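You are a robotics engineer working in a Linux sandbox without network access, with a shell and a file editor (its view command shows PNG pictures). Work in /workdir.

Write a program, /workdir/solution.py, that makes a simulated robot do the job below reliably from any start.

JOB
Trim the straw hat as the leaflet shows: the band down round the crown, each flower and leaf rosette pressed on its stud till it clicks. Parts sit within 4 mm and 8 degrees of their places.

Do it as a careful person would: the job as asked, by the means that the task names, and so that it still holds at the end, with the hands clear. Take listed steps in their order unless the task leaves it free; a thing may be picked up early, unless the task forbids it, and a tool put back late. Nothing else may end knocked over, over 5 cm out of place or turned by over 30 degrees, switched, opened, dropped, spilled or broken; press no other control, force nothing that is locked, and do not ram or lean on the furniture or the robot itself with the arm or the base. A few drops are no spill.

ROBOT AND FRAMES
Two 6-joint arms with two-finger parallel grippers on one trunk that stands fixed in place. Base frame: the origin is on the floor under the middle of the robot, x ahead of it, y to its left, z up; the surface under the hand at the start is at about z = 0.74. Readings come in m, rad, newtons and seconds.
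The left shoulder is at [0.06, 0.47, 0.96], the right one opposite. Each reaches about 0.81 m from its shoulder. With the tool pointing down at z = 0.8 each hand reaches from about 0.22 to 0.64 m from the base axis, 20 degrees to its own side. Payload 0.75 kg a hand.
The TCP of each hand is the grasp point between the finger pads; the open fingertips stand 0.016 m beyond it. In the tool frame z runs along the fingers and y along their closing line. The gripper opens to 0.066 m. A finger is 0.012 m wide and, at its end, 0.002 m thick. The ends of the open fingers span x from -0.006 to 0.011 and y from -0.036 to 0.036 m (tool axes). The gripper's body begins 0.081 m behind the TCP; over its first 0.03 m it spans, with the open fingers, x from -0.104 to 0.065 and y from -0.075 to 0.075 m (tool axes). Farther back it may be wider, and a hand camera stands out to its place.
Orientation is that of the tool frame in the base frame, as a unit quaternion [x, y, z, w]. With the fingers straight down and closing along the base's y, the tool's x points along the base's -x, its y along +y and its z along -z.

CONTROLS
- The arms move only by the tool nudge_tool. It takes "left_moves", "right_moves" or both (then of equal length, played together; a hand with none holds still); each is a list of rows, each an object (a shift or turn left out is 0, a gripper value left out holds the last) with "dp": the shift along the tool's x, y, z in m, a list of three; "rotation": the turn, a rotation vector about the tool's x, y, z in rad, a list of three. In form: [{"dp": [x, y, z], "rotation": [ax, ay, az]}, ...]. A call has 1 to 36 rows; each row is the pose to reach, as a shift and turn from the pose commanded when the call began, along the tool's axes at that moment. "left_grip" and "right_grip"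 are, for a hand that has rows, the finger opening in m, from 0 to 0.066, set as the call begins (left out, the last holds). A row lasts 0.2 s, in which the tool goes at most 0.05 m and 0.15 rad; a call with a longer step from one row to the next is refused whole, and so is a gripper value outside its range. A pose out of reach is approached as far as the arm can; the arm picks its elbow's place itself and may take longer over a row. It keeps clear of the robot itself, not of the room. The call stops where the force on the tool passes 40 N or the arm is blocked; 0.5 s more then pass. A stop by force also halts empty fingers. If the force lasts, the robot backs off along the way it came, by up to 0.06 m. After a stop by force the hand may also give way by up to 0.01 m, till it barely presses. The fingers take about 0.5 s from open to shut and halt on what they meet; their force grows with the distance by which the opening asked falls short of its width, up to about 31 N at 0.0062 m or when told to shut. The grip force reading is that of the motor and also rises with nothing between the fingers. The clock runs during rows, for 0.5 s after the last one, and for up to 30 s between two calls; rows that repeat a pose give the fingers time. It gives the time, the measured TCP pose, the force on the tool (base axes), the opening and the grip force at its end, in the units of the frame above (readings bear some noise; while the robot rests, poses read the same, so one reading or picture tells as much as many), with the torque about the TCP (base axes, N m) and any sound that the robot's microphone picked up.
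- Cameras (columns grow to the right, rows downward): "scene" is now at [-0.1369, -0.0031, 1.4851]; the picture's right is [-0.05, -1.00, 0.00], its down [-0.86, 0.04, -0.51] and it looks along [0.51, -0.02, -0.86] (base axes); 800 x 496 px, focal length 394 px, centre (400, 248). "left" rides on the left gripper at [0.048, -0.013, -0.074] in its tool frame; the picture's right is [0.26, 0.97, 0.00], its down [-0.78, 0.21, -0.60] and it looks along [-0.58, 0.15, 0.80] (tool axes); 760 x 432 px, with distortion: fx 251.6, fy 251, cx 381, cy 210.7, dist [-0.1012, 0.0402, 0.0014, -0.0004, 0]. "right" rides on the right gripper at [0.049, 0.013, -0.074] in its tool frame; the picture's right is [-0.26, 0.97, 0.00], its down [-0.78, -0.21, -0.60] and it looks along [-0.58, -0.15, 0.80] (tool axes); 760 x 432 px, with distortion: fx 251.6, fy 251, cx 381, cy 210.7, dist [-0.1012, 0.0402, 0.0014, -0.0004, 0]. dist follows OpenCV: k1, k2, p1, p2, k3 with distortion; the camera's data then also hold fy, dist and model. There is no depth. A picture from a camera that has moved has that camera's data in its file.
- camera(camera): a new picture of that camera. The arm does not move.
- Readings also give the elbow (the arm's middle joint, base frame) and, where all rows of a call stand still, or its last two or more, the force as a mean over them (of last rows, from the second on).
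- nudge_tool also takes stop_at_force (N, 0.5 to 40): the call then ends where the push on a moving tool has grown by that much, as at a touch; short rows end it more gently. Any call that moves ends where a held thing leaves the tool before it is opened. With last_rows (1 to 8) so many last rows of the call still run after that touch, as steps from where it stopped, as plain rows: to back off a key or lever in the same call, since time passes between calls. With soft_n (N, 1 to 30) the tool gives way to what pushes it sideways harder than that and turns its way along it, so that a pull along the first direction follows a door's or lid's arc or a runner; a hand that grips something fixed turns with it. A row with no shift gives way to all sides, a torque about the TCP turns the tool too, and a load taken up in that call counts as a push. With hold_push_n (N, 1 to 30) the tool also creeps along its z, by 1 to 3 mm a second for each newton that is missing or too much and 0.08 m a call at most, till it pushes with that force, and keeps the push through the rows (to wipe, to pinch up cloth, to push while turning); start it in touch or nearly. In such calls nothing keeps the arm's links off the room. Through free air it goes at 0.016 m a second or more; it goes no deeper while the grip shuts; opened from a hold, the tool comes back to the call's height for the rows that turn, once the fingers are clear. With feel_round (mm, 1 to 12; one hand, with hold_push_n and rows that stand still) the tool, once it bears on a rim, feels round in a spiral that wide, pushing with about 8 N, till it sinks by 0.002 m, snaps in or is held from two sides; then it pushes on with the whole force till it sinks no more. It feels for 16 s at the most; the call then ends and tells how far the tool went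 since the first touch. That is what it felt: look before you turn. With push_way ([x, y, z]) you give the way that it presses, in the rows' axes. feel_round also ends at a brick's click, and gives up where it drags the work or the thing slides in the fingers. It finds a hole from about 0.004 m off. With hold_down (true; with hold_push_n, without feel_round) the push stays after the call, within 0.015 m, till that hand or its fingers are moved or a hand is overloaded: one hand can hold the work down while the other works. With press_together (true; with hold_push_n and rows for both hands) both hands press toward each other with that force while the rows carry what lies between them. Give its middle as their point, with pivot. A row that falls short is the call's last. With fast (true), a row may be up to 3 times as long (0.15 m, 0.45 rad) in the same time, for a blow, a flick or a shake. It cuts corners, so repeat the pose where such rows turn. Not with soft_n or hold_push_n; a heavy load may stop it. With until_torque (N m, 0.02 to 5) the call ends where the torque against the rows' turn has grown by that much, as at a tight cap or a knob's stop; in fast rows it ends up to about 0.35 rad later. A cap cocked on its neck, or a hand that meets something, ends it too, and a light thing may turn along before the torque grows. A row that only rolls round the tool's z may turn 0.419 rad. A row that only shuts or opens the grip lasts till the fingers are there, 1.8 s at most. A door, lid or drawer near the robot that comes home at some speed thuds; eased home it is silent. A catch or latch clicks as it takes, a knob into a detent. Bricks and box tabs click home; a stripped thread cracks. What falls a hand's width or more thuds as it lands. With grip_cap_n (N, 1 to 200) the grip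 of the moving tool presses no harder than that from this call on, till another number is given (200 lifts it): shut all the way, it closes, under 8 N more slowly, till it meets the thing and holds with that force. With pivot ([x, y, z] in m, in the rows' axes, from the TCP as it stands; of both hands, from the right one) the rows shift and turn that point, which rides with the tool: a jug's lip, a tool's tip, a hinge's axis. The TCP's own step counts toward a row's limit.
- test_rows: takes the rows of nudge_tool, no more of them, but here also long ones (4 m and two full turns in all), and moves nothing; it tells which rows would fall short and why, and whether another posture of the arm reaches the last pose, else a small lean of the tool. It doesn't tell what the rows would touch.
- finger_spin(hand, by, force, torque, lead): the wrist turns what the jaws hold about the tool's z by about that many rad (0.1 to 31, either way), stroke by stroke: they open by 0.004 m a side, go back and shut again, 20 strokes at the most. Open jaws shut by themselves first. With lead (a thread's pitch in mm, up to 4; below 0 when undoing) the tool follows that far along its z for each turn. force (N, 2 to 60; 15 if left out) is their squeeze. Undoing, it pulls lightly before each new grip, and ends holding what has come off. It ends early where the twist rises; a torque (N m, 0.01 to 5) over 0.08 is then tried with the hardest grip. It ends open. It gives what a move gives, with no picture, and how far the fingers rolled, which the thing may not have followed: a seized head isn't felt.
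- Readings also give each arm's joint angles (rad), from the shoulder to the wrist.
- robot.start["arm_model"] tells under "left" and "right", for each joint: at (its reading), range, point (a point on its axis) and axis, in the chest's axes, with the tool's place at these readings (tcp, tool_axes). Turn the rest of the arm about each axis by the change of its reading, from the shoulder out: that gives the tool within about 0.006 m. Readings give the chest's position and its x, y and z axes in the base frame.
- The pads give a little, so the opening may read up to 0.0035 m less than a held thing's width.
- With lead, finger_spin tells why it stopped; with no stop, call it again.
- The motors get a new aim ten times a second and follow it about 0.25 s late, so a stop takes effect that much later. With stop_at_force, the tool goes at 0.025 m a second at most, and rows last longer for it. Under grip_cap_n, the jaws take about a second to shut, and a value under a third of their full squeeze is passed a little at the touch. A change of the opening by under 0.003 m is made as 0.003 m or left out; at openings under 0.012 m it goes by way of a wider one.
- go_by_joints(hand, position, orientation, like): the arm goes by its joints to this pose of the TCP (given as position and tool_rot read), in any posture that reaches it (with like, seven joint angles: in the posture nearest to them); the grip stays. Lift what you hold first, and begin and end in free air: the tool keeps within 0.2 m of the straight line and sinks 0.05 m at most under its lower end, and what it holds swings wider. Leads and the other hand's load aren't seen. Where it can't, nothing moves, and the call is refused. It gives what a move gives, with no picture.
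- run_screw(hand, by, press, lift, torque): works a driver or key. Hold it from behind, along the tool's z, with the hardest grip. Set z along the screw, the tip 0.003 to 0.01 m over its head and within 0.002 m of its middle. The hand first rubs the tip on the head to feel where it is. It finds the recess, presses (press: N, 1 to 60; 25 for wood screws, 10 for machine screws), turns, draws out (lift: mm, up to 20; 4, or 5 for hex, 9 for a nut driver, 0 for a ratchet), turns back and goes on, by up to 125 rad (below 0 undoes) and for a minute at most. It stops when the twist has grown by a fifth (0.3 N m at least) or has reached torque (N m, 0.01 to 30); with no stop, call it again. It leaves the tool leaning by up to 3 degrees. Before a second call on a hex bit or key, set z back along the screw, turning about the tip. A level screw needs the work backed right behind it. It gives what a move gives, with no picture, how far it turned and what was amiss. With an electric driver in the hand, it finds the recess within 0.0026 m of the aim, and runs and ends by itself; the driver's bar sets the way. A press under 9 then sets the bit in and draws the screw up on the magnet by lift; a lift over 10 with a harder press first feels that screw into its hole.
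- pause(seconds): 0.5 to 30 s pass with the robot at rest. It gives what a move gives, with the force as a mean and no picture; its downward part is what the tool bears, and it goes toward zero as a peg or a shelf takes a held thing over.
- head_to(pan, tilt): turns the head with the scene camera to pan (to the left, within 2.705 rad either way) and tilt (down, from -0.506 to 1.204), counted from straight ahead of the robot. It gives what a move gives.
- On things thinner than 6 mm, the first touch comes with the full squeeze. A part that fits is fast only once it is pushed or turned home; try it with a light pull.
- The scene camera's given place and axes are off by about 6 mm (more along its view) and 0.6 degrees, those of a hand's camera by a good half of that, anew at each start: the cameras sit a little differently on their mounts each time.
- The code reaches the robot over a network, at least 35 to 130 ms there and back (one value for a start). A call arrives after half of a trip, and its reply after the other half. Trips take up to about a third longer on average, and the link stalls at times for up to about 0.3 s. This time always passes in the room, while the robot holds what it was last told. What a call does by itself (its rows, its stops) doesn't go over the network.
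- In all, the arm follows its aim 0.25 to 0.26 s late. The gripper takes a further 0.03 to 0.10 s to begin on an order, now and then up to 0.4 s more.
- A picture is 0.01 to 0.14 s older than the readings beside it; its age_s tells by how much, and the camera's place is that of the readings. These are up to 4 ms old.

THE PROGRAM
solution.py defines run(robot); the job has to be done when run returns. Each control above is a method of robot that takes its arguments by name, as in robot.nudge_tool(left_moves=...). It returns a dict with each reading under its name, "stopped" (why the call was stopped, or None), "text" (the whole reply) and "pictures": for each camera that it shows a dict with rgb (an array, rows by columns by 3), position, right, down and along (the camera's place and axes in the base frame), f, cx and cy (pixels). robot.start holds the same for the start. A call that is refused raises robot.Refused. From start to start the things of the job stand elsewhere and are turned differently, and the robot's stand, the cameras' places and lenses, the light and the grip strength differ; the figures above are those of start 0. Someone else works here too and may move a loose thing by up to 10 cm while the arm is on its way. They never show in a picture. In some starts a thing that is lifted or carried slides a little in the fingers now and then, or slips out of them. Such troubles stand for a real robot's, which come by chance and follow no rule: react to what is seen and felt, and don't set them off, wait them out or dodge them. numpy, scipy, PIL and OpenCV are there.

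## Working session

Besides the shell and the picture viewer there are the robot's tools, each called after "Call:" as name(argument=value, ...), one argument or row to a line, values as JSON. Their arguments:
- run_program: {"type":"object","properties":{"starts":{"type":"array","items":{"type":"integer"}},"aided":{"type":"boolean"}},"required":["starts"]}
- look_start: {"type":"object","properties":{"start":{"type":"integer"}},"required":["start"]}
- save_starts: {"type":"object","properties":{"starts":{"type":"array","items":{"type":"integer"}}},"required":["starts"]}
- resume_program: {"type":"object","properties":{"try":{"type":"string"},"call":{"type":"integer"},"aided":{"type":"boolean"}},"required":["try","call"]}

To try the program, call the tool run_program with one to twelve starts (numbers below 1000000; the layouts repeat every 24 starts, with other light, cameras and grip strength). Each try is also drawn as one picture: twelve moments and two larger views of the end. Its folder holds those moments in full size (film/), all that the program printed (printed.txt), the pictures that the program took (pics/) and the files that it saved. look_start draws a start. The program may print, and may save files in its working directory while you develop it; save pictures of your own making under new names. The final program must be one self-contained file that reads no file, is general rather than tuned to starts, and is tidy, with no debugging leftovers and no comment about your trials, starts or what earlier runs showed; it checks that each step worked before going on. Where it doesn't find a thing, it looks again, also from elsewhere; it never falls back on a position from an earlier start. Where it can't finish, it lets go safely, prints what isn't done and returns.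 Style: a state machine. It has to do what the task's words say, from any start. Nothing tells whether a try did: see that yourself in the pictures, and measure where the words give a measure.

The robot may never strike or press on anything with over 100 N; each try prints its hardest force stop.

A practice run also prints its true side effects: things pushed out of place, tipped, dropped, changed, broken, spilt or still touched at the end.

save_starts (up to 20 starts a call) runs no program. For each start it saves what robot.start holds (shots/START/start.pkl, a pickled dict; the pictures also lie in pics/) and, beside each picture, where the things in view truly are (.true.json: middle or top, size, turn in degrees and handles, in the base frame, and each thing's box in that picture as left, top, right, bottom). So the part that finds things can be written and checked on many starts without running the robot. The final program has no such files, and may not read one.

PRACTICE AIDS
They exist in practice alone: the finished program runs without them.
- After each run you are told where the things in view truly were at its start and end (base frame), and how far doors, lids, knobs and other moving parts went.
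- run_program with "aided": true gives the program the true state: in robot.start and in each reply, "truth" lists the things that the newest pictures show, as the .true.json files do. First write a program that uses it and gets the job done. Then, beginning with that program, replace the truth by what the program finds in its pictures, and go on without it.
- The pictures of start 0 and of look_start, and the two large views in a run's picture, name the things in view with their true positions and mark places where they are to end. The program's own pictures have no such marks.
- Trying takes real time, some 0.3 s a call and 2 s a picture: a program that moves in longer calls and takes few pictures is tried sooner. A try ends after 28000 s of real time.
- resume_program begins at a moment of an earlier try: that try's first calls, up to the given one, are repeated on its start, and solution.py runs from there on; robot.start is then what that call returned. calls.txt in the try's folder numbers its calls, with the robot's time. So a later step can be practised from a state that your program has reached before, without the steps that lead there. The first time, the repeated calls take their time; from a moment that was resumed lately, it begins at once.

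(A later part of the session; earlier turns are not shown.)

```bash
cd /workdir/dev/src; cat c_arm.py d_plan.py
```

```text
# ---------------------------------------------------------------- the arms

JOINTS = [0, 1, 3, 4, 5, 6]
# Expected errors of an arm's model: joint zeros, shift of its base, shift and turn of its
# tool, tilt of its base.
MODEL_DOUBT = np.r_[np.radians([1.2, 1.0, 1.0, 3, 3, 4]), [0.007, 0.007, 0.003], [0.0008] * 3,
                    [0.004] * 3, [0.011] * 2]
STIFFNESS = np.array([250.0, 300.0, 250.0, 70.0, 80.0, 30.0])   # N m per rad
CREEP_STEP = np.array([0.001, 0.001, 0.0015, 0.003, 0.003, 0.01])   # rad per row
SHOULDER, WRIST = np.array([0, 1, 0, 0, 0, 0]), np.array([0, 0, 0, 1, 1, 0])
TRAVEL_HEIGHT, WIDE_OPEN = 0.135, 0.066


class Chain:
    """An arm's kinematics as its readings tell them."""

    def __init__(self, start, hand):
        model, chest = start["arm_model"][hand], np.array(start["chest position"])
        self.rest = np.array(model["at"])[JOINTS]
        self.limits = np.array(model["range"])[JOINTS]
        self.points = np.array(model["point"])[JOINTS] + chest
        self.ways = unit(np.array(model["axis"])[JOINTS])
        self.tcp = np.array(model["tcp"]) + chest
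        self.axes = orthonormal(np.array(model["tool_axes"]).T)
        self.shoulder = self.points[1]
        self.hand_length = (self.tcp - self.points[4]) @ self.axes[:, 2]

    def forward(self, angles):
        """The tool's place, axes and Jacobian."""
        turn, shift, points, ways = np.eye(3), np.zeros(3), [], []
        for point, way, step in zip(self.points, self.ways,
                                    expm(self.ways * (angles - self.rest)[:, None])):
            points.append(turn @ point + shift)
            ways.append(turn @ way)
            shift = shift + turn @ (point - step @ point)
            turn = turn @ step
        place, ways = turn @ self.tcp + shift, np.array(ways)
        return place, turn @ self.axes, np.vstack([np.cross(ways, place - np.array(points)).T, ways.T])

    def inverse(self, place, axes, angles):
        """The joint angles for a pose, near the given ones; None where it is out of reach."""
        angles = np.array(angles, float)
        for _ in range(40):
            at, turned, jacobian = self.forward(angles)
            error = np.r_[place - at, logm(axes @ turned.T)]
            if np.abs(error).max() < 1e-6:
                return angles
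            step = np.linalg.solve(jacobian.T @ jacobian + 1e-6 * np.eye(6), jacobian.T @ error)
            angles += step * min(1.0, 0.4 / np.abs(step).max())
            angles[2] = max(angles[2], 0.03)
        return None

    def corrected(self, angles, errors):
        """The tool's true pose at these readings, and how it changes with the model's errors."""
        place, axes, jacobian = self.forward(angles + errors[:6])
        tilt = expm(np.r_[errors[15:], 0.0])
        place, axes = tilt @ (place - self.shoulder), tilt @ axes
        slope = np.zeros((6, 17))
        slope[:, :6], slope[:3, 6:9], slope[:3, 9:12], slope[3:, 12:15] = jacobian, np.eye(3), axes, axes
        slope[:, 15:] = np.c_[np.cross(np.eye(3)[:2], place), np.eye(3)[:2]].T
        return place + self.shoulder + errors[6:9] + axes @ errors[9:12], axes @ expm(errors[12:15]), slope

    def readings_for(self, place, axes, errors, near):
        """The joint readings at which the tool truly has this pose; None out of reach."""
        axes = axes @ expm(-errors[12:15])
        untilt = expm(np.r_[-errors[15:], 0.0])
        place = untilt @ (place - self.shoulder - errors[6:9] - axes @ errors[9:12]) + self.shoulder
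        angles = self.inverse(place, untilt @ axes, near + errors[:6])
        return None if angles is None else angles - errors[:6]

    def lag(self, angles):
        """How far each joint sags from its command, and how far friction holds it back."""
        _, axes, jacobian = self.forward(angles)
        lever = -(jacobian[2] + np.cross(jacobian[3:].T, -0.1 * axes[:, 2])[:, 2])
        sag = lever * np.radians([0.0, 2.4, 1.1, 4.0, 4.0, 0.0])
        friction = np.radians([0.2, 0.15, 0.35, 0.15, 0.15, 0.1])
        friction[1] += np.radians(1.45) * abs(lever[1])
        return sag, friction


class Arm:
    """One arm with its gripper and camera. Poses given to it and by it are true ones."""

    def __init__(self, robot, hand):
        self.robot, self.hand = robot, hand
        self.side = 1 if hand == "left" else -1
        self.chain = Chain(robot.start, hand)
        self.errors = np.zeros(len(MODEL_DOUBT))
        self.clicks = 0
        self.take(robot.start)
        self.command = self.angles - self.chain.lag(self.angles)[0]
        self.extra_sag = np.zeros(6)
        self.adrift = True
        self.mount = self.given_mount = self.gains = None

    # ---- readings

    def take(self, reply):
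        def reading(name):
            return np.array(reply[f"{self.hand}_{name}"], float)
        self.reply = reply
        self.listen(reply)
        self.read_pose = reading("position"), Rotation.from_quat(reading("tool_rot")).as_matrix()
        self.angles = reading("joint angles")[JOINTS]
        self.gap, self.force = float(reading("finger_gap")), reading("force")
        place, axes, jacobian = self.chain.forward(self.angles)
        weights = np.repeat([1 / 0.0002, 1 / 0.0008], 3)
        error = np.r_[self.read_pose[0] - place, logm(self.read_pose[1] @ axes.T)] * weights
        slope = jacobian * weights[:, None]
        self.angles += np.linalg.solve(slope.T @ slope + np.eye(6) / 0.0008 ** 2, slope.T @ error)

    def listen(self, reply):
        self.clicks += "snap" in reply.get("text", "")

    def pose(self):
        return self.chain.corrected(self.angles, self.errors)[:2]

    def locate(self, point):
        """Where a point of the tool frame is."""
        place, axes = self.pose()
        return place + axes @ point

    def slope(self, point):
        """How a point of the tool frame moves with each joint."""
        _, axes, jacobian = self.chain.forward(self.angles + self.errors[:6])
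        return jacobian[:3] + np.cross(jacobian[3:].T, axes @ point).T

    def angles_for(self, place, axes, near=None):
        return self.chain.readings_for(place, axes, self.errors, self.angles if near is None else near)

    def posture(self, place, axes):
        """The joint angles for a pose with the elbow up and the wrist bent; None if there are none."""
        wrist = place - self.chain.hand_length * axes[:, 2] - self.chain.shoulder
        if np.linalg.norm(wrist) > 0.615:
            return None
        swing = bearing(wrist)
        guess = np.array([swing, 0.6, 1.1, 0.0, 1.3, wrap(swing - bearing(-axes[:, 0]))])
        guess[[0, 5]] *= -self.side
        angles = self.angles_for(place, axes, guess)
        if angles is None or angles[2] < 0.25 or angles[4] < 0.2 or abs(angles[3]) > 2.0:
            return None
        angles[5] = wrap(angles[5])
        low, high = self.chain.limits.T
        return angles if np.all((angles > low + 0.07) & (angles < high - 0.07)) else None

    # ---- moving

    def send(self, commands, grip=None, **options):
        """Plays commands, given as joint angles, as rows. Tells whether they all ran."""
        steps, previous = [], self.command
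        for command in commands:
            (start, frame, _), (end, axes, _) = self.chain.forward(previous), self.chain.forward(command)
            count = int(1 + max(np.linalg.norm(end - start) / 0.04, np.linalg.norm(logm(frame.T @ axes)) / 0.125))
            steps += [previous + (command - previous) * (n + 1) / count for n in range(count)]
            previous = command
        if grip is not None:
            options[f"{self.hand}_grip"] = float(np.clip(grip, 0.0, WIDE_OPEN))
        for first in range(0, len(steps), 36):
            origin, frame, _ = self.chain.forward(self.command)
            poses = [self.chain.forward(step) for step in steps[first:first + 36]]
            options[f"{self.hand}_moves"] = [
                {"dp": (frame.T @ (place - origin)).tolist(), "rotation": logm(frame.T @ axes).tolist()}
                for place, axes, _ in poses]
            self.take(self.robot.nudge_tool(**options))
            self.command = steps[first:first + 36][-1]
            if self.reply["stopped"] or np.abs(self.play()[0]).max() > 0.2:
                self.command, self.adrift = self.angles, True
                return False
        return True

    def anchor(self):
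        """Makes sure of the commanded pose, which rows count from, by naming it in full."""
        command = self.led(self.angles, np.zeros(6))
        place, axes, _ = self.chain.forward(command)
        self.take(self.robot.go_by_joints(hand=self.hand, position=place.tolist(),
                                          orientation=Rotation.from_matrix(axes).as_quat().tolist(),
                                          like=np.insert(self.angles, 2, 0.0).tolist()))
        self.command, self.adrift = command, False

    def led(self, angles, way):
        """The command that brings the joints to these angles when they move this way (-1 to 1)."""
        sag, friction = self.chain.lag(angles)
        return angles - sag - self.extra_sag + way * friction

    def swing(self, target, grip=None):
        """Turns all joints evenly to these angles."""
        count = int(2 + np.max(np.abs(target - self.angles) / [0.06, 0.06, 0.08, 0.14, 0.12, 0.2]))
        shares = (1 - np.cos(np.pi * np.arange(1, count + 1) / count)) / 2
        way = 0.6 * np.clip((target - self.angles) / 0.02, -1, 1)
        commands = [self.led(self.angles + (target - self.angles) * share, way) for share in shares]
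        return self.send(commands + commands[-1:], grip)

    def follow(self, poses, grip=None, **options):
        """Goes through poses that lie close together, leading each joint by its sag and friction."""
        angles, commands = self.angles, []
        for place, axes in poses:
            previous, angles = angles, self.angles_for(place, axes, angles)
            if angles is None:
                return False
            commands.append(self.led(angles, 0.9 * np.clip((angles - previous) / 0.001, -1, 1)))
        return self.send(commands + commands[-1:], grip, **options)

    def move(self, place, axes=None, grip=None, step=0.02, **options):
        """Goes along the straight line to a pose and slows down near it."""
        origin, frame = self.pose()
        turn = np.zeros(3) if axes is None else logm(frame.T @ axes)
        count = int(2 + 1.5 * max(np.linalg.norm(place - origin) / step, np.linalg.norm(turn) / 0.1))
        shares = np.sin(np.pi / 2 * np.arange(1, count + 1) / count)
        return self.follow([(origin + (place - origin) * share, frame @ expm(turn * share))
                            for share in shares], grip, **options)

    def play(self):
        """How far each joint's command leads it, and how far it must lead to turn it."""
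        sag, friction = self.chain.lag(self.angles)
        return self.command + sag + self.extra_sag - self.angles, friction

    def creep(self, change, free=True):
        """Turns joints slowly by a little, after taking up the play of their friction.

        In free air it learns from the joints that turned how far they sag.
        """
        before, way = self.angles, np.sign(change)
        lead, friction = self.play()
        start = self.command + way * np.clip(0.7 * friction - lead * way, 0, None)
        count = int(1 + min(np.max(np.abs(change) / CREEP_STEP), 20))
        commands = [start + change * n / count for n in range(1, count + 1)]
        done = self.send(commands + commands[-1:])
        if done and free:
            turned = (self.angles - before) * way > 0.0005
            self.extra_sag -= 0.3 * turned * np.clip(self.play()[0] - way * friction, -0.006, 0.006)
        return done

    def relax(self):
        """Takes the push out of the joints where they stand."""
        command = self.led(self.angles, np.zeros(6))
        count = int(1 + min(np.max(np.abs(command - self.command)) / 0.02, 6))
        return self.send([self.command + (command - self.command) * n / count for n in range(1, count + 1)])

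    def settle(self, place, axes, tolerance=0.0012):
        """Works the tool onto a pose nearby, against the joints' friction, unless it meets something."""
        target, start = self.angles_for(place, axes), self.force
        for _ in range(6):
            at, turned = self.pose()
            there = np.linalg.norm(place - at) < tolerance and np.linalg.norm(logm(axes @ turned.T)) < 0.015
            if there or target is None or self.force[2] > max(start[2], 0.0) + 9:
                break
            change = target - self.angles
            if not self.creep(np.where(np.abs(change) > CREEP_STEP * 0.8, change, 0.0)):
                break

    def grip(self, opening, rows=4):
        return self.send([self.command] * rows, opening)

    # ---- seeing

    def find_mount(self):
        """Measures how the camera sits on the gripper, and its colour cast, over the table."""
        view = View(self.robot.camera(camera=self.hand)["pictures"][self.hand])
        place, axes = self.read_pose
        self.gains = colour_gains(view)
        self.given_mount = View(view.picture, axes.T @ view.axes, axes.T @ (view.place - place))
        self.mount, share = fit_camera_mount(self.given_mount, self.gap)
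        return share > 0.6

    def look(self):
        reply = self.robot.camera(camera=self.hand)
        self.listen(reply)
        picture = reply["pictures"][self.hand]
        given = View(picture)
        axes = given.axes @ self.given_mount.axes.T
        angles = self.chain.inverse(given.place - axes @ self.given_mount.place, axes, self.angles)
        if angles is not None:
            self.angles = angles
        return self.view(dict(picture, rgb=picture["rgb"] * self.gains, arm=self, angles=self.angles,
                              fingers=finger_mask(self.mount, self.gap)))

    def view(self, picture):
        """One of this arm's pictures, placed by the model as it is now."""
        place, axes, _ = self.chain.corrected(picture["angles"], self.errors)
        return View(picture, axes @ self.mount.axes, place + axes @ self.mount.place)

    # ---- going places

    def rise(self):
        if self.pose()[0][2] < TABLE + TRAVEL_HEIGHT - 0.015:
            self.move(above(self.pose()[0], TRAVEL_HEIGHT))

    def travel(self, place, axes, grip=None):
        """Goes up, across and down to a pose, drawn in on the way to pass what stands far out."""
        self.rise()
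        if self.adrift:
            self.anchor()
        target = self.posture(above(place, max(TRAVEL_HEIGHT, place[2] - TABLE)), axes)
        require(target is not None, "a pose is out of reach")
        middle, turned, _ = self.chain.forward((self.angles + target) / 2)
        outward = (middle - self.chain.shoulder) * [1, 1, 0]
        stops = [target]
        if abs(target[0] - self.angles[0]) > 0.2 and np.linalg.norm(outward) > 0.5:
            height = max(TRAVEL_HEIGHT + 0.02, middle[2] - TABLE)
< truncated lines 302-318 >
...hange

    def aim(self, point, target):
        """Sets the wrist so that the shoulder alone will carry a point of the tool through a target."""
        for _ in range(6):
            change = self.wrist_turns(point, target) * WRIST
            change[np.linalg.norm(self.slope(point), axis=0) * np.abs(change) < 0.0003] = 0.0
            if np.linalg.norm(self.slope(point) @ change) < 0.0007:
                break
            self.creep(0.85 * change)

    def push(self, point):
        """The force with which the shoulder bears down on a point of the tool, beyond its friction."""
        lever = -self.slope(point)[2, 1]
        lead, friction = self.play()
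        return (lead[1] * np.sign(lever) - friction[1]) * STIFFNESS[1] / abs(lever)

    def touch_down(self, point, target, depth):
        """Takes a point of the tool through a target below it and on down, until it rests on something."""
        clicks = self.clicks
        self.creep(self.wrist_turns(point, target + 0.007 * UP))
        self.creep(self.wrist_turns(point, target + 0.0035 * UP))
        self.aim(point, target)
        for _ in range(int(8 + depth / 0.001)):
            at = self.locate(point)
            change = self.wrist_turns(point, at - 0.0015 * UP) * SHOULDER
            if at[2] < target[2] - 0.002:
                change += 0.7 * self.wrist_turns(point, above(target, at[2] - TABLE)) * WRIST
            if (not self.creep(change, free=False) or self.push(point) > 4.5 or self.clicks > clicks
                    or self.locate(point)[2] < target[2] - depth):
                break

    def press(self, point, force):
        """Bears down on a point of the tool, by up to this force, until something clicks."""
        clicks = self.clicks
        for _ in range(int(force / 2.0)):
            change = self.slope(point).T @ (-2.0 * UP) / STIFFNESS
            if (not self.send([self.command + change * share for share in (0.5, 1, 1)])
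                    or self.clicks > clicks or np.linalg.norm(self.force) > 34):
                break


Sighting = namedtuple("Sighting", "arm angles offset axes weight")


def sighting(view, hat, doubt, free_studs=()):
    """The pose of a hand camera, counted from the hat's middle, as the hat shows it; or None."""
    fit = fit_hat(view, hat, doubt, free_studs)
    if fit is None:
        return None
    placed, information = fit
    noise = np.diag(np.repeat([0.0003, 0.0015], 3) ** 2)
    return Sighting(view.picture["arm"], view.picture["angles"], placed.place - above(hat, 0.0), placed.axes,
                    np.linalg.inv(np.linalg.inv(information + np.eye(6)) + noise))


def calibrate(arms, sightings, hat):
    """Refits the arms' models and the hat's middle to the sightings. Gives those that agree."""
    size = len(MODEL_DOUBT)
    prior = np.diag(1 / np.r_[MODEL_DOUBT, MODEL_DOUBT, 1.0, 1.0] ** 2)
    for limit in (np.inf, 400, 40, 40):
        curvature, pull, agreeing = prior.copy(), -prior @ np.r_[arms[0].errors, arms[1].errors, 0, 0], []
        for seen in sightings:
            arm, first = seen.arm, size * arms.index(seen.arm)
            place, axes, own = arm.chain.corrected(seen.angles, arm.errors)
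            lever = axes @ arm.mount.place
            own[:3] += np.cross(own[3:].T, lever).T
            slope = np.zeros((6, 2 * size + 2))
            slope[:, first:first + size], slope[:2, -2:] = own, -np.eye(2)
            error = np.r_[above(hat, 0.0) + seen.offset - place - lever, logm(seen.axes @ (axes @ arm.mount.axes).T)]
            misfit = error @ seen.weight @ error / limit
            agreeing += [seen] * bool(misfit < 1)
            curvature += slope.T @ seen.weight @ slope / (1 + misfit ** 2)
            pull += slope.T @ seen.weight @ error / (1 + misfit ** 2)
        change = np.linalg.solve(curvature, pull)
        for arm, part in zip(arms, change[:-2].reshape(2, size)):
            arm.errors = arm.errors + part
        hat[:2] += change[-2:]
    return agreeing


# ---------------------------------------------------------------- choosing poses

def gripper_points(gap):
    """Points over the fingers, the gripper's body and its camera, in the tool frame."""
    points = []
    for back in np.linspace(0.0, 0.096, 13):
        for x in np.linspace(-0.0015 - 0.36 * back, 0.0085 + 0.21 * back, 3):
            points += [[x, side * (gap / 2 + out), 0.016 - back]
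                       for side in (-1, 1) for out in (0.0, 0.002 + 0.4 * back)]
    for xs, half_width, zs in (((-0.035, 0.028), 0.075, (-0.081, -0.11)),          # rail
                               ((0.04, 0.065), 0.03, (-0.068, -0.09)),             # camera
                               ((-0.104, -0.07, -0.04), 0.045, (-0.095, -0.14)),   # box
                               ((-0.03, 0.03), 0.035, (-0.14, -0.19))):            # wrist
        points += [[x, y, z] for x in xs for y in np.linspace(-half_width, half_width, 5) for z in zs]
    return np.array(points)


def ease(angles):
    """A posture's merit: 0 at best, less near full stretch, a straight wrist or the end of the roll."""
    return -np.sum(np.clip([(0.8 - angles[2]) / 0.55, (0.7 - angles[4]) / 0.45,
                            (abs(angles[5]) - 2.4) / 0.55], 0, None) ** 2)


Stance = namedtuple("Stance", "arm place axes merit")


def best_stance(arm, point, spots, yaws, lean, gap, clearance):
    """The best pose that puts a point of the tool on a spot, or None.

    The yaws come in order of liking, with one spot for each or one for all.
    """
    body, best = gripper_points(gap), None
    for rank, (spot, yaw) in enumerate(zip(np.broadcast_to(spots, (len(yaws), 3)), yaws)):
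        handicap = 0.5 * rank / len(yaws)
        if best is not None and best.merit > -handicap:
            break
        axes = tool_axes(yaw, lean)
        place = spot - axes @ point
        room = clearance(place + body @ axes.T)
        angles = arm.posture(place, axes) if room > 0 else None
        if angles is not None and arm.posture(above(place, TRAVEL_HEIGHT), axes) is not None:
            merit = ease(angles) + 2 * (min(room, 0.008) / 0.008 - 1) - handicap
            if best is None or merit > best.merit:
                best = Stance(arm, place, axes, merit)
    return best


def merit_of(*stances):
    return sum(-np.inf if stance is None else stance.merit for stance in stances)


def best_of(stances):
    return max(stances, key=merit_of)


def fan(middle, half, step=np.radians(10)):
    """Directions round a middle one, nearest first."""
    count = int(half / step + 1e-6)
    return middle + step * np.array(sorted(range(-count, count + 1), key=abs))


FINGERTIP = np.array([0.0035, 0.0, 0.0165])
BAND_GRIP = 0.006   # how far above the middle of the band's wall the fingertips hold it
STUD_LEANS = (0.42, 0.55, 0.32)   # at these the camera sees under a held flower
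LEANS = STUD_LEANS + (0.68, 0.15, 0.8, 0.0)


def foot_in_hand(lean):
    """Where the underside of a well held flower is in the tool frame."""
    return np.array([0.0035, 0.0, 0.010]) - tool_axes(0.0, lean).T @ (0.012 * UP)


def towed(hat, index, shift):
    """The hat's poses while one of its pins is drawn along a straight line: it trails behind."""
    pin, direction, poses = stud_point(hat, index), hat[2] + index * STUD_STEP, []
    for _ in range(16):
        pin = pin + shift / 16
        direction += np.cross(heading(direction), shift / 16)[2] / 0.23
        poses.append(np.r_[(pin - STUD_CIRCLE * heading(direction))[:2], direction - index * STUD_STEP])
    return np.array(poses)


class Table:
    """What is known of the things on the table, and where the hands can stand among them."""

    def __init__(self):
        self.hat = self.leaflet = None
        self.flowers = []

    def note(self, view):
        """Takes in the flowers that a view shows, and gives them."""
        found = [flower for flower in find_flowers(view, self.hat)
                 if flower.spot[0] > 0.1 and self.off_leaflet(flower.spot[None]) > 0]
        for flower in found:
            same = [known for known in self.flowers if apart(known.spot, flower.spot) < 0.025]
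            if all(flower.doubt < 1.2 * known.doubt for known in same):
                self.forget(flower.spot)
                self.flowers.append(flower)
        return found

    def forget(self, spot):
        self.flowers = [known for known in self.flowers if apart(known.spot, spot) >= 0.025]

    def flower_on(self, index):
        """The flower that stands on a stud, or None."""
        stud = stud_point(self.hat, index)
        return next((flower for flower in self.flowers if apart(flower.spot, stud) < 0.008), None)

    def off_leaflet(self, points):
        if self.leaflet is None:
            return np.inf
        offset, height = points[:, :2] - self.leaflet[:2], points[:, 2] - TABLE
        back, side = offset @ heading(self.leaflet[2])[:2], offset @ heading(self.leaflet[2] + np.pi / 2)[:2]
        return np.max([np.abs(side) - LEAFLET_WIDTH / 2 - 0.01, LEAFLET_SLANT * height - back,
                       height - LEAFLET_HEIGHT], 0).min()

    def clearance(self, but=None):
        """A function that tells how far points stay from all things, but for a flower at this spot."""
        posts = np.array([[*self.hat[:2], BRIM_RADIUS, -0.004], [*self.hat[:2], CROWN_RADIUS, CROWN_HEIGHT - 0.004],
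                          [*self.hat[:2], BAND_RADIUS + 0.001, BRIM_HEIGHT + BAND_HEIGHT]]
                         + [[*flower.spot[:2], flower.kind.width / 2, flower.spot[2] - TABLE + flower.kind.height]
                            for flower in self.flowers if but is None or apart(flower.spot, but) > 0.02])

        def clearance(points):
            height = points[:, 2] - TABLE
            beside = apart(points[:, None], posts) - posts[:, 2]
            return min(np.maximum(beside, height[:, None] - posts[:, 3]).min(), self.off_leaflet(points),
                       np.maximum(points[:, 0] - STAND_EDGE, height - STAND_HEIGHT).min() - 0.01,
                       points[:, 1].min() - SIDE_WALL)
        return clearance

    def hat_views(self, arm):
        """Poses from which a hand sees the hat, from different sides and at different leans."""
        home = bearing(arm.chain.shoulder[:2] - self.hat[:2])
        for aside, radius, height, lean in ((0, 0.16, 0.17, 0.05), (50, 0.17, 0.12, 0.45), (-30, 0.18, 0.12, 0.3),
                                            (-60, 0.15, 0.125, 0.1), (25, 0.13, 0.125, 0.0), (-50, 0.17, 0.115, 0.45),
                                            (0, 0.2, 0.115, 0.2), (-15, 0.15, 0.115, 0.35), (75, 0.15, 0.125, 0.2)):
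            outward = home - arm.side * np.radians(aside)
            stance = best_stance(arm, np.zeros(3), above(self.hat, height) + radius * heading(outward),
                                 fan(outward + np.pi, 0.55), lean, WIDE_OPEN, self.clearance())
            if stance is not None:
                yield stance

    def flower_stance(self, arm, kind, spot, lean, point=None):
        """The pose for taking a flower up from a spot, or for setting it down there."""
        return best_stance(arm, foot_in_hand(lean) if point is None else point, spot,
                           fan(bearing(spot - arm.chain.shoulder), np.pi), lean, kind.width + 0.012,
                           self.clearance(spot))

    def stud_stance(self, arm, index, lean, point=None):
        """The pose for pressing a flower onto a stud."""
        stud = stud_point(self.hat, index, SEAT_HEIGHT)
        return best_stance(arm, foot_in_hand(lean) if point is None else point, stud,
                           fan(bearing(self.hat[:2] - stud[:2]), 1.25), lean, KIND_ON[index].width + 0.005,
                           self.clearance(stud))

    def band_stance(self, arm, band, lean):
        """The pose for holding the band by its wall, with its middle on the side that the camera sees."""
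        outwards = fan(bearing(arm.chain.shoulder - band[:3]), np.pi)
        spots = [band_point(band, outward, BAND_GRIP) for outward in outwards]
        return best_stance(arm, FINGERTIP, spots, outwards + arm.side * np.pi / 2, lean, 0.03, self.clearance())

    def rim_stance(self, arm, band):
        """The pose for setting the shut fingers on the band's upper rim, near its highest point."""
        outwards = fan(bearing([-band[4], band[3]]), 2.0)
        spots = [band_point(band, outward, BAND_HEIGHT / 2 + 0.003) + 0.003 * heading(outward) for outward in outwards]
        return best_stance(arm, FINGERTIP, spots, outwards + np.pi, 0.5, 0.0, self.clearance())

    def top_stance(self, arm, index, lean):
        """The pose for setting the shut fingers on the flower on a stud."""
        top = stud_point(self.hat, index, SEAT_HEIGHT + KIND_ON[index].height)
        return best_stance(arm, FINGERTIP, top, fan(bearing(top - arm.chain.shoulder), np.pi), lean, 0.0,
                           self.clearance(top))

    def pin_stance(self, arm, hat, index, height):
        """The pose for holding a stud's pin."""
        axes = tool_axes(hat[2] + index * STUD_STEP + np.pi)
        place = stud_point(hat, index, height) - axes @ FINGERTIP
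        angles = arm.posture(place, axes)
        return None if angles is None else Stance(arm, place, axes, ease(angles))

    def best_stroke(self, arms, free_studs):
        """The pull on a pin that best brings the hat round to face the robot: (arm, stud, path) or None."""
        def cost(hat):
            return (np.sum(((hat[:2] - [0.45, -0.01]) / [0.03, 0.06]) ** 2) + (wrap(hat[2] - np.pi) / 0.3) ** 2
                    + sum(0.16 < apart(flower.spot, self.hat) and apart(flower.spot, hat) < 0.162
                          for flower in self.flowers))

        strokes = [(index, towed(self.hat, index, length * heading(way)))
                   for index in free_studs for way in np.arange(12) * np.pi / 6 for length in (0.03, 0.06, 0.1)]
        brim = np.array([above(BRIM_RADIUS * heading(angle), 0.0) for angle in np.arange(24) * np.pi / 12])
        body, clearance = gripper_points(0.024), self.clearance()
        for index, path in sorted(strokes, key=lambda stroke: cost(stroke[1][-1])):
            if cost(path[-1]) > cost(self.hat) - 0.2:
                break
            if path[-1, 0] < min(self.hat[0], 0.37) or self.off_leaflet(brim + [*path[-1, :2], 0]) < 0.01:
                continue
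            for arm in arms:
                stances = [self.pin_stance(arm, hat, index, height)
                           for hat, height in ((self.hat, 0.007), (path[-1], 0.007), (self.hat, 0.12), (path[-1], 0.12))]
                if merit_of(*stances) > -2.0 and clearance(stances[0].place + body @ stances[0].axes.T) > 0:
                    end = stances[1].place + body @ stances[1].axes.T
                    if stances[1].place[0] > STAND_EDGE + 0.07 and self.off_leaflet(end) > 0.01:
                        return arm, index, path
        return None
```

```bash
cd /workdir/dev/src; sed -n 296,322p c_arm.py; sed -n 1,270p f_job.py
```

```text
        require(target is not None, "a pose is out of reach")
        middle, turned, _ = self.chain.forward((self.angles + target) / 2)
        outward = (middle - self.chain.shoulder) * [1, 1, 0]
        stops = [target]
        if abs(target[0] - self.angles[0]) > 0.2 and np.linalg.norm(outward) > 0.5:
            height = max(TRAVEL_HEIGHT + 0.02, middle[2] - TABLE)
            stops.insert(0, self.posture(above(self.chain.shoulder + 0.48 * unit(outward), height),
                                         tool_axes(bearing(-turned[:, 0]))))
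        require(all(self.swing(stop, grip) for stop in stops if stop is not None) and self.move(place, axes),
                f"the {self.hand} arm was stopped on its way")

    def park(self):
        place = np.array([0.35, self.side * 0.5, TABLE + 0.23])
        if np.linalg.norm(self.pose()[0] - place) > 0.05 or self.adrift:
            self.travel(place, FINGERS_DOWN, grip=WIDE_OPEN)

    # ---- touching

    def wrist_turns(self, point, target):
        """The turns of shoulder, forearm and wrist that bring a point of the tool to a target."""
        change = np.zeros(6)
        change[[1, 3, 4]] = np.linalg.solve(self.slope(point)[:, [1, 3, 4]], target - self.locate(point))
        return change

    def aim(self, point, target):
        """Sets the wrist so that the shoulder alone will carry a point of the tool through a target."""
        for _ in range(6):


# ---------------------------------------------------------------- the job

Move = namedtuple("Move", "merit arm flower lean stud")   # no stud: onto the crown, to be taken anew


class Job:
    """The state machine. Each state is a method that returns the next one."""

    def __init__(self, robot):
        self.robot = robot
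        self.arms = [Arm(robot, "left"), Arm(robot, "right")]
        self.table = Table()
        self.band, self.band_on = None, False
        self.seated, self.tries = set(), Counter()
        self.arm = self.move = None
        self.origin = None   # the pose in which the held thing was taken up
        self.foot = None     # the underside of the held flower, in the tool frame
        self.calibrated = False

    def run(self):
        state = self.prepare
        while state is not None:
            try:
                state = state()
            except (Trouble, self.robot.Refused) as trouble:
                print(f"{state.__name__}: {trouble}")
                state = self.recover if state != self.finish and self.may_try("trouble", 60) else None
        self.report()

    def may_try(self, what, limit):
        self.tries[what] += 1
        return self.tries[what] <= limit

    def use(self, arm):
        """Gives the table to one arm; the other waits at the side."""
        self.other(arm).park()
        self.arm = arm
        return arm

    def other(self, arm):
        return self.arms[1 - self.arms.index(arm)]

    def open_studs(self):
        return [stud for stud in KIND_ON if stud not in self.seated]

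    # ---- looking

    def look_from(self, arm, place, axes):
        self.use(arm).travel(place, axes, grip=WIDE_OPEN)
        arm.grip(WIDE_OPEN, 1)
        return arm.look()

    def overview(self, arm):
        """Pictures of an arm's side of the table; each new survey takes them from elsewhere."""
        aside = (0.28, 0.2, 0.36)[self.tries["survey"] % 3]
        poses = [(above([x, arm.side * (aside + y)], 0.2), tool_axes(-arm.side * 0.26, lean))
                 for x, y, lean in ((0.22, 0.1, -0.15), (0.25, -0.1, -0.15), (0.36, 0.08, 0.05),
                                    (0.42, -0.08, 0.15), (0.5, 0.03, 0.4))]
        return [self.look_from(arm, *pose) for pose in poses if arm.posture(*pose) is not None]

    def hat_pictures(self, arm, count):
        return [self.look_from(arm, stance.place, stance.axes)
                for stance in list(self.table.hat_views(arm))[:count]]

    def read_hat(self, views):
        """Takes the hat's pose, and the flowers, from views; looks round the hat until it is sure."""
        table = self.table
        for count in (4, 5, 6):
            guess = spot_hat(views) if views else table.hat
            middle = None if guess is None or not views else centre_hat(views, guess)
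            if middle is not None:
                table.hat[:2] = middle
            views = [view for arm in (self.arm, self.other(self.arm)) for view in self.hat_pictures(arm, count)]
            guess = spot_hat(views)
            middle = None if guess is None else centre_hat(views, guess)
            if middle is None:
                continue
            table.flowers = [flower for flower in table.flowers
                             if min(apart(flower.spot, middle), apart(flower.spot, table.hat)) > BRIM_RADIUS]
            table.hat[:2] = middle
            for view in views:
                table.note(view)
            direction = hat_direction(views, middle, table.flowers)
            if direction is not None:
                table.hat[2] = direction
                return views
        raise Trouble("the hat and its studs were not found")

    def take_stock(self, views):
        table = self.table
        table.leaflet, table.flowers = find_leaflet(views, table.hat), []
        for view in views:
            table.note(view)
        if not self.band_on:
            self.note_band(views)

    def note_band(self, views):
        band = self.band = find_band(views, self.table.hat)
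        self.band_on = (band is not None and apart(band, self.table.hat) < 0.006
                        and band[2] - TABLE < BAND_HOME + 0.0035 and np.linalg.norm(band[3:]) < 0.06)

    def follow_hat(self, views):
        """Makes sure that the hat is still about where it was."""
        middle = centre_hat(views, self.table.hat)
        require(middle is None or apart(middle, self.table.hat) < 0.012, "the hat has moved")
        if middle is not None:
            self.table.hat[:2] = middle

    # ---- taking and letting go

    def take_up(self, place, axes, opening):
        arm = self.arm
        require(arm.move(place + 0.03 * UP, axes, grip=opening, step=0.008) and arm.move(place, axes, step=0.006),
                "the fingers met something on the way down")
        arm.settle(place, axes)
        arm.grip(0.0, 6)
        self.origin = arm.pose()

    def let_go(self):
        arm = self.arm
        arm.relax()
        arm.grip(arm.gap + 0.012, 3)
        self.origin = self.foot = None
        arm.move(arm.pose()[0] + 0.06 * UP, step=0.01)

    def check_hold(self, view):
        """Makes sure that the flower is still held, and measures where its foot is. Tells if that shows."""
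        arm = self.arm
        if arm.gap < 0.01:
            self.origin = None
            raise Trouble(f"the {self.move.flower.kind.name} slipped out")
        known = arm.locate(foot_in_hand(self.move.lean) if self.foot is None else self.foot)
        foot = find_foot(view, known, 0.008)
        if foot is not None:
            sight = unit(known - view.place)
            along = sight * ((foot - known) @ sight)
            if self.foot is not None and np.linalg.norm(foot - known - along) < 0.001:
                foot = foot - along
            place, axes = arm.pose()
            self.foot = axes.T @ (foot - place)
        return foot is not None

    # ---- states: getting to know the table

    def prepare(self):
        for arm in self.arms:
            for x in (0.35, 0.42, 0.28):
                arm.travel(above([x, arm.side * 0.42], 0.23), FINGERS_DOWN, grip=WIDE_OPEN)
                if arm.find_mount():
                    break
        return self.calibrate_arms

    def calibrate_arms(self):
        table, sightings, close = self.table, [], []
        wide = [view for arm in self.arms for view in self.overview(arm)]
        middle = spot_hat(wide)
        require(middle is not None, "the hat was not found")
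        table.hat = np.r_[middle, 0.0]
        for arm in self.arms[::-1]:
            for number, stance in zip(range(6), table.hat_views(arm)):
                close.append(self.look_from(arm, stance.place, stance.axes))
                seen = sighting(close[-1], table.hat, (0.03, 0.1) if number < 2 else (0.008, 0.03))
                sightings += [seen] * (seen is not None)
                calibrate(self.arms, sightings, table.hat)

        def placed(views):
            return [view.picture["arm"].view(view.picture) for view in views]

        self.take_stock(placed(wide + close))
        direction = hat_direction(placed(close), table.hat[:2], table.flowers)
        require(direction is not None, "the hat's studs were not found")
        table.hat[2] = direction
        sightings = [sighting(view, table.hat, (0.005, 0.02), list(KIND_ON)) for view in placed(close)]
        agreeing = calibrate(self.arms, [seen for seen in sightings if seen is not None], table.hat)
        require(len(agreeing) >= len(close) - 2, "the pictures of the hat disagree")
        self.take_stock(placed(wide + close))
        self.calibrated = True
        return self.choose

    def survey(self):
        self.tries["survey"] += 1
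        views = [view for arm in self.arms for view in self.overview(arm)]
        self.take_stock(views + self.read_hat(views))
        return self.choose

    # ---- states: deciding

    def choose(self):
        if not self.band_on:
            if not self.may_try("band", 14):
                return self.finish
            if self.band is None:
                return self.survey
            sunk = apart(self.band, self.table.hat) < 0.01 and self.band[2] - TABLE < 0.055
            return self.push_band if sunk else self.fetch_band
        studs = [stud for stud in self.open_studs() if self.tries[KIND_ON[stud]] < 12]
        if not studs:
            return self.inspect
        awkward = any(max(merit_of(self.table.stud_stance(arm, stud, lean))
                          for arm in self.arms for lean in STUD_LEANS) < -1.0 for stud in studs)
        if awkward and self.may_try("turn", 14):
            return self.turn_hat
        kind = KIND_ON[studs[0]]
        self.tries[kind] += 1
        self.move = self.best_move(kind, [stud for stud in studs if stud in kind.studs])
        return self.survey if self.move is None else self.fetch_flower

    def best_move(self, kind, studs):
        """Which arm takes which loose flower of a kind where; None if there is none to take."""
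        table, moves = self.table, []
        loose = [flower for flower in table.flowers if flower.kind is kind
                 and all(apart(flower.spot, stud_point(table.hat, stud)) > 0.02 for stud in self.seated)]
        seats = {(arm, lean, stud): merit_of(table.stud_stance(arm, stud, lean)) - 2 * abs(lean - STUD_LEANS[0])
                 for arm in self.arms for lean in STUD_LEANS for stud in studs}
        for flower in loose:
            on_crown = flower.spot[2] > TABLE + CROWN_HEIGHT / 2
            for arm in self.arms:
                for lean in LEANS:
                    merit = merit_of(table.flower_stance(arm, kind, flower.spot, lean))
                    if merit > -np.inf:
                        merit += 2 * (apart(flower.spot, table.hat) < BRIM_RADIUS) + 5 * on_crown
                        moves += [Move(merit + seats.get((arm, lean, stud), -np.inf), arm, flower, lean, stud)
                                  for stud in studs]
                        if not on_crown and self.crown_stance(arm, kind, lean) is not None:
                            detour = 1.2 + abs(lean - STUD_LEANS[0])
                            moves.append(Move(merit + max(seats.values()) - detour, arm, flower, lean, None))
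        return max((move for move in moves if move.merit > -np.inf), key=lambda move: move.merit, default=None)

    def crown_stance(self, arm, kind, lean, point=None):
        """The pose for setting a flower down on the crown, where either hand can take it."""
        middle = above(self.table.hat, CROWN_HEIGHT)
        spots = [middle + 0.04 * heading(np.pi - arm.side * angle) for angle in (0.0, 0.8)]
        stances = (self.table.flower_stance(arm, kind, spot, lean, point) for spot in spots)
        return next((stance for stance in stances if stance is not None), None)

    # ---- states: the band

    def band_over_crown(self):
        return np.r_[above(self.table.hat, CROWN_HEIGHT + 0.05), 0.0, 0.0]

    def fetch_band(self):
        table = self.table
        merit, number, self.band_lean = max(
            (merit_of(*(table.band_stance(arm, band, lean) for band in (self.band, self.band_over_crown()))) - lean,
             number, lean) for number, arm in enumerate(self.arms) for lean in (0.0, 0.3, 0.5))
        if merit < -2.0 and self.may_try("turn for the band", 2) or merit == -np.inf:
            return self.turn_hat
        arm = self.use(self.arms[number])
        for _ in range(3):
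            stance = table.band_stance(arm, self.band, self.band_lean)
            require(stance is not None, "there is no room to take the band")
            view = self.look_from(arm, stance.place + 0.07 * UP, stance.axes)
            table.note(view)
            before = self.band
            self.band = fit_band([view], table.hat, before, [0.012, 0.012, 0.003, 0.03, 0.03])[1]
            require(self.band is not None, "the band is not where it was")
            if apart(before, self.band) < 0.008:
                break
        wall = band_point(self.band, bearing(-arm.side * stance.axes[:, 1]), BAND_GRIP)
        self.take_up(wall - stance.axes @ FINGERTIP, stance.axes, 0.03)
        arm.move(above(self.origin[0], 0.145), stance.axes, step=0.012)
        self.held_band([arm.look()])
        return self.lower_band

    def held_band(self, views):
        """Makes sure that the band is still held, and gives its pose."""
        arm = self.arm
        middle = arm.locate(FINGERTIP + [0.0, arm.side * BAND_RADIUS, 0.0]) - BAND_GRIP * UP
```

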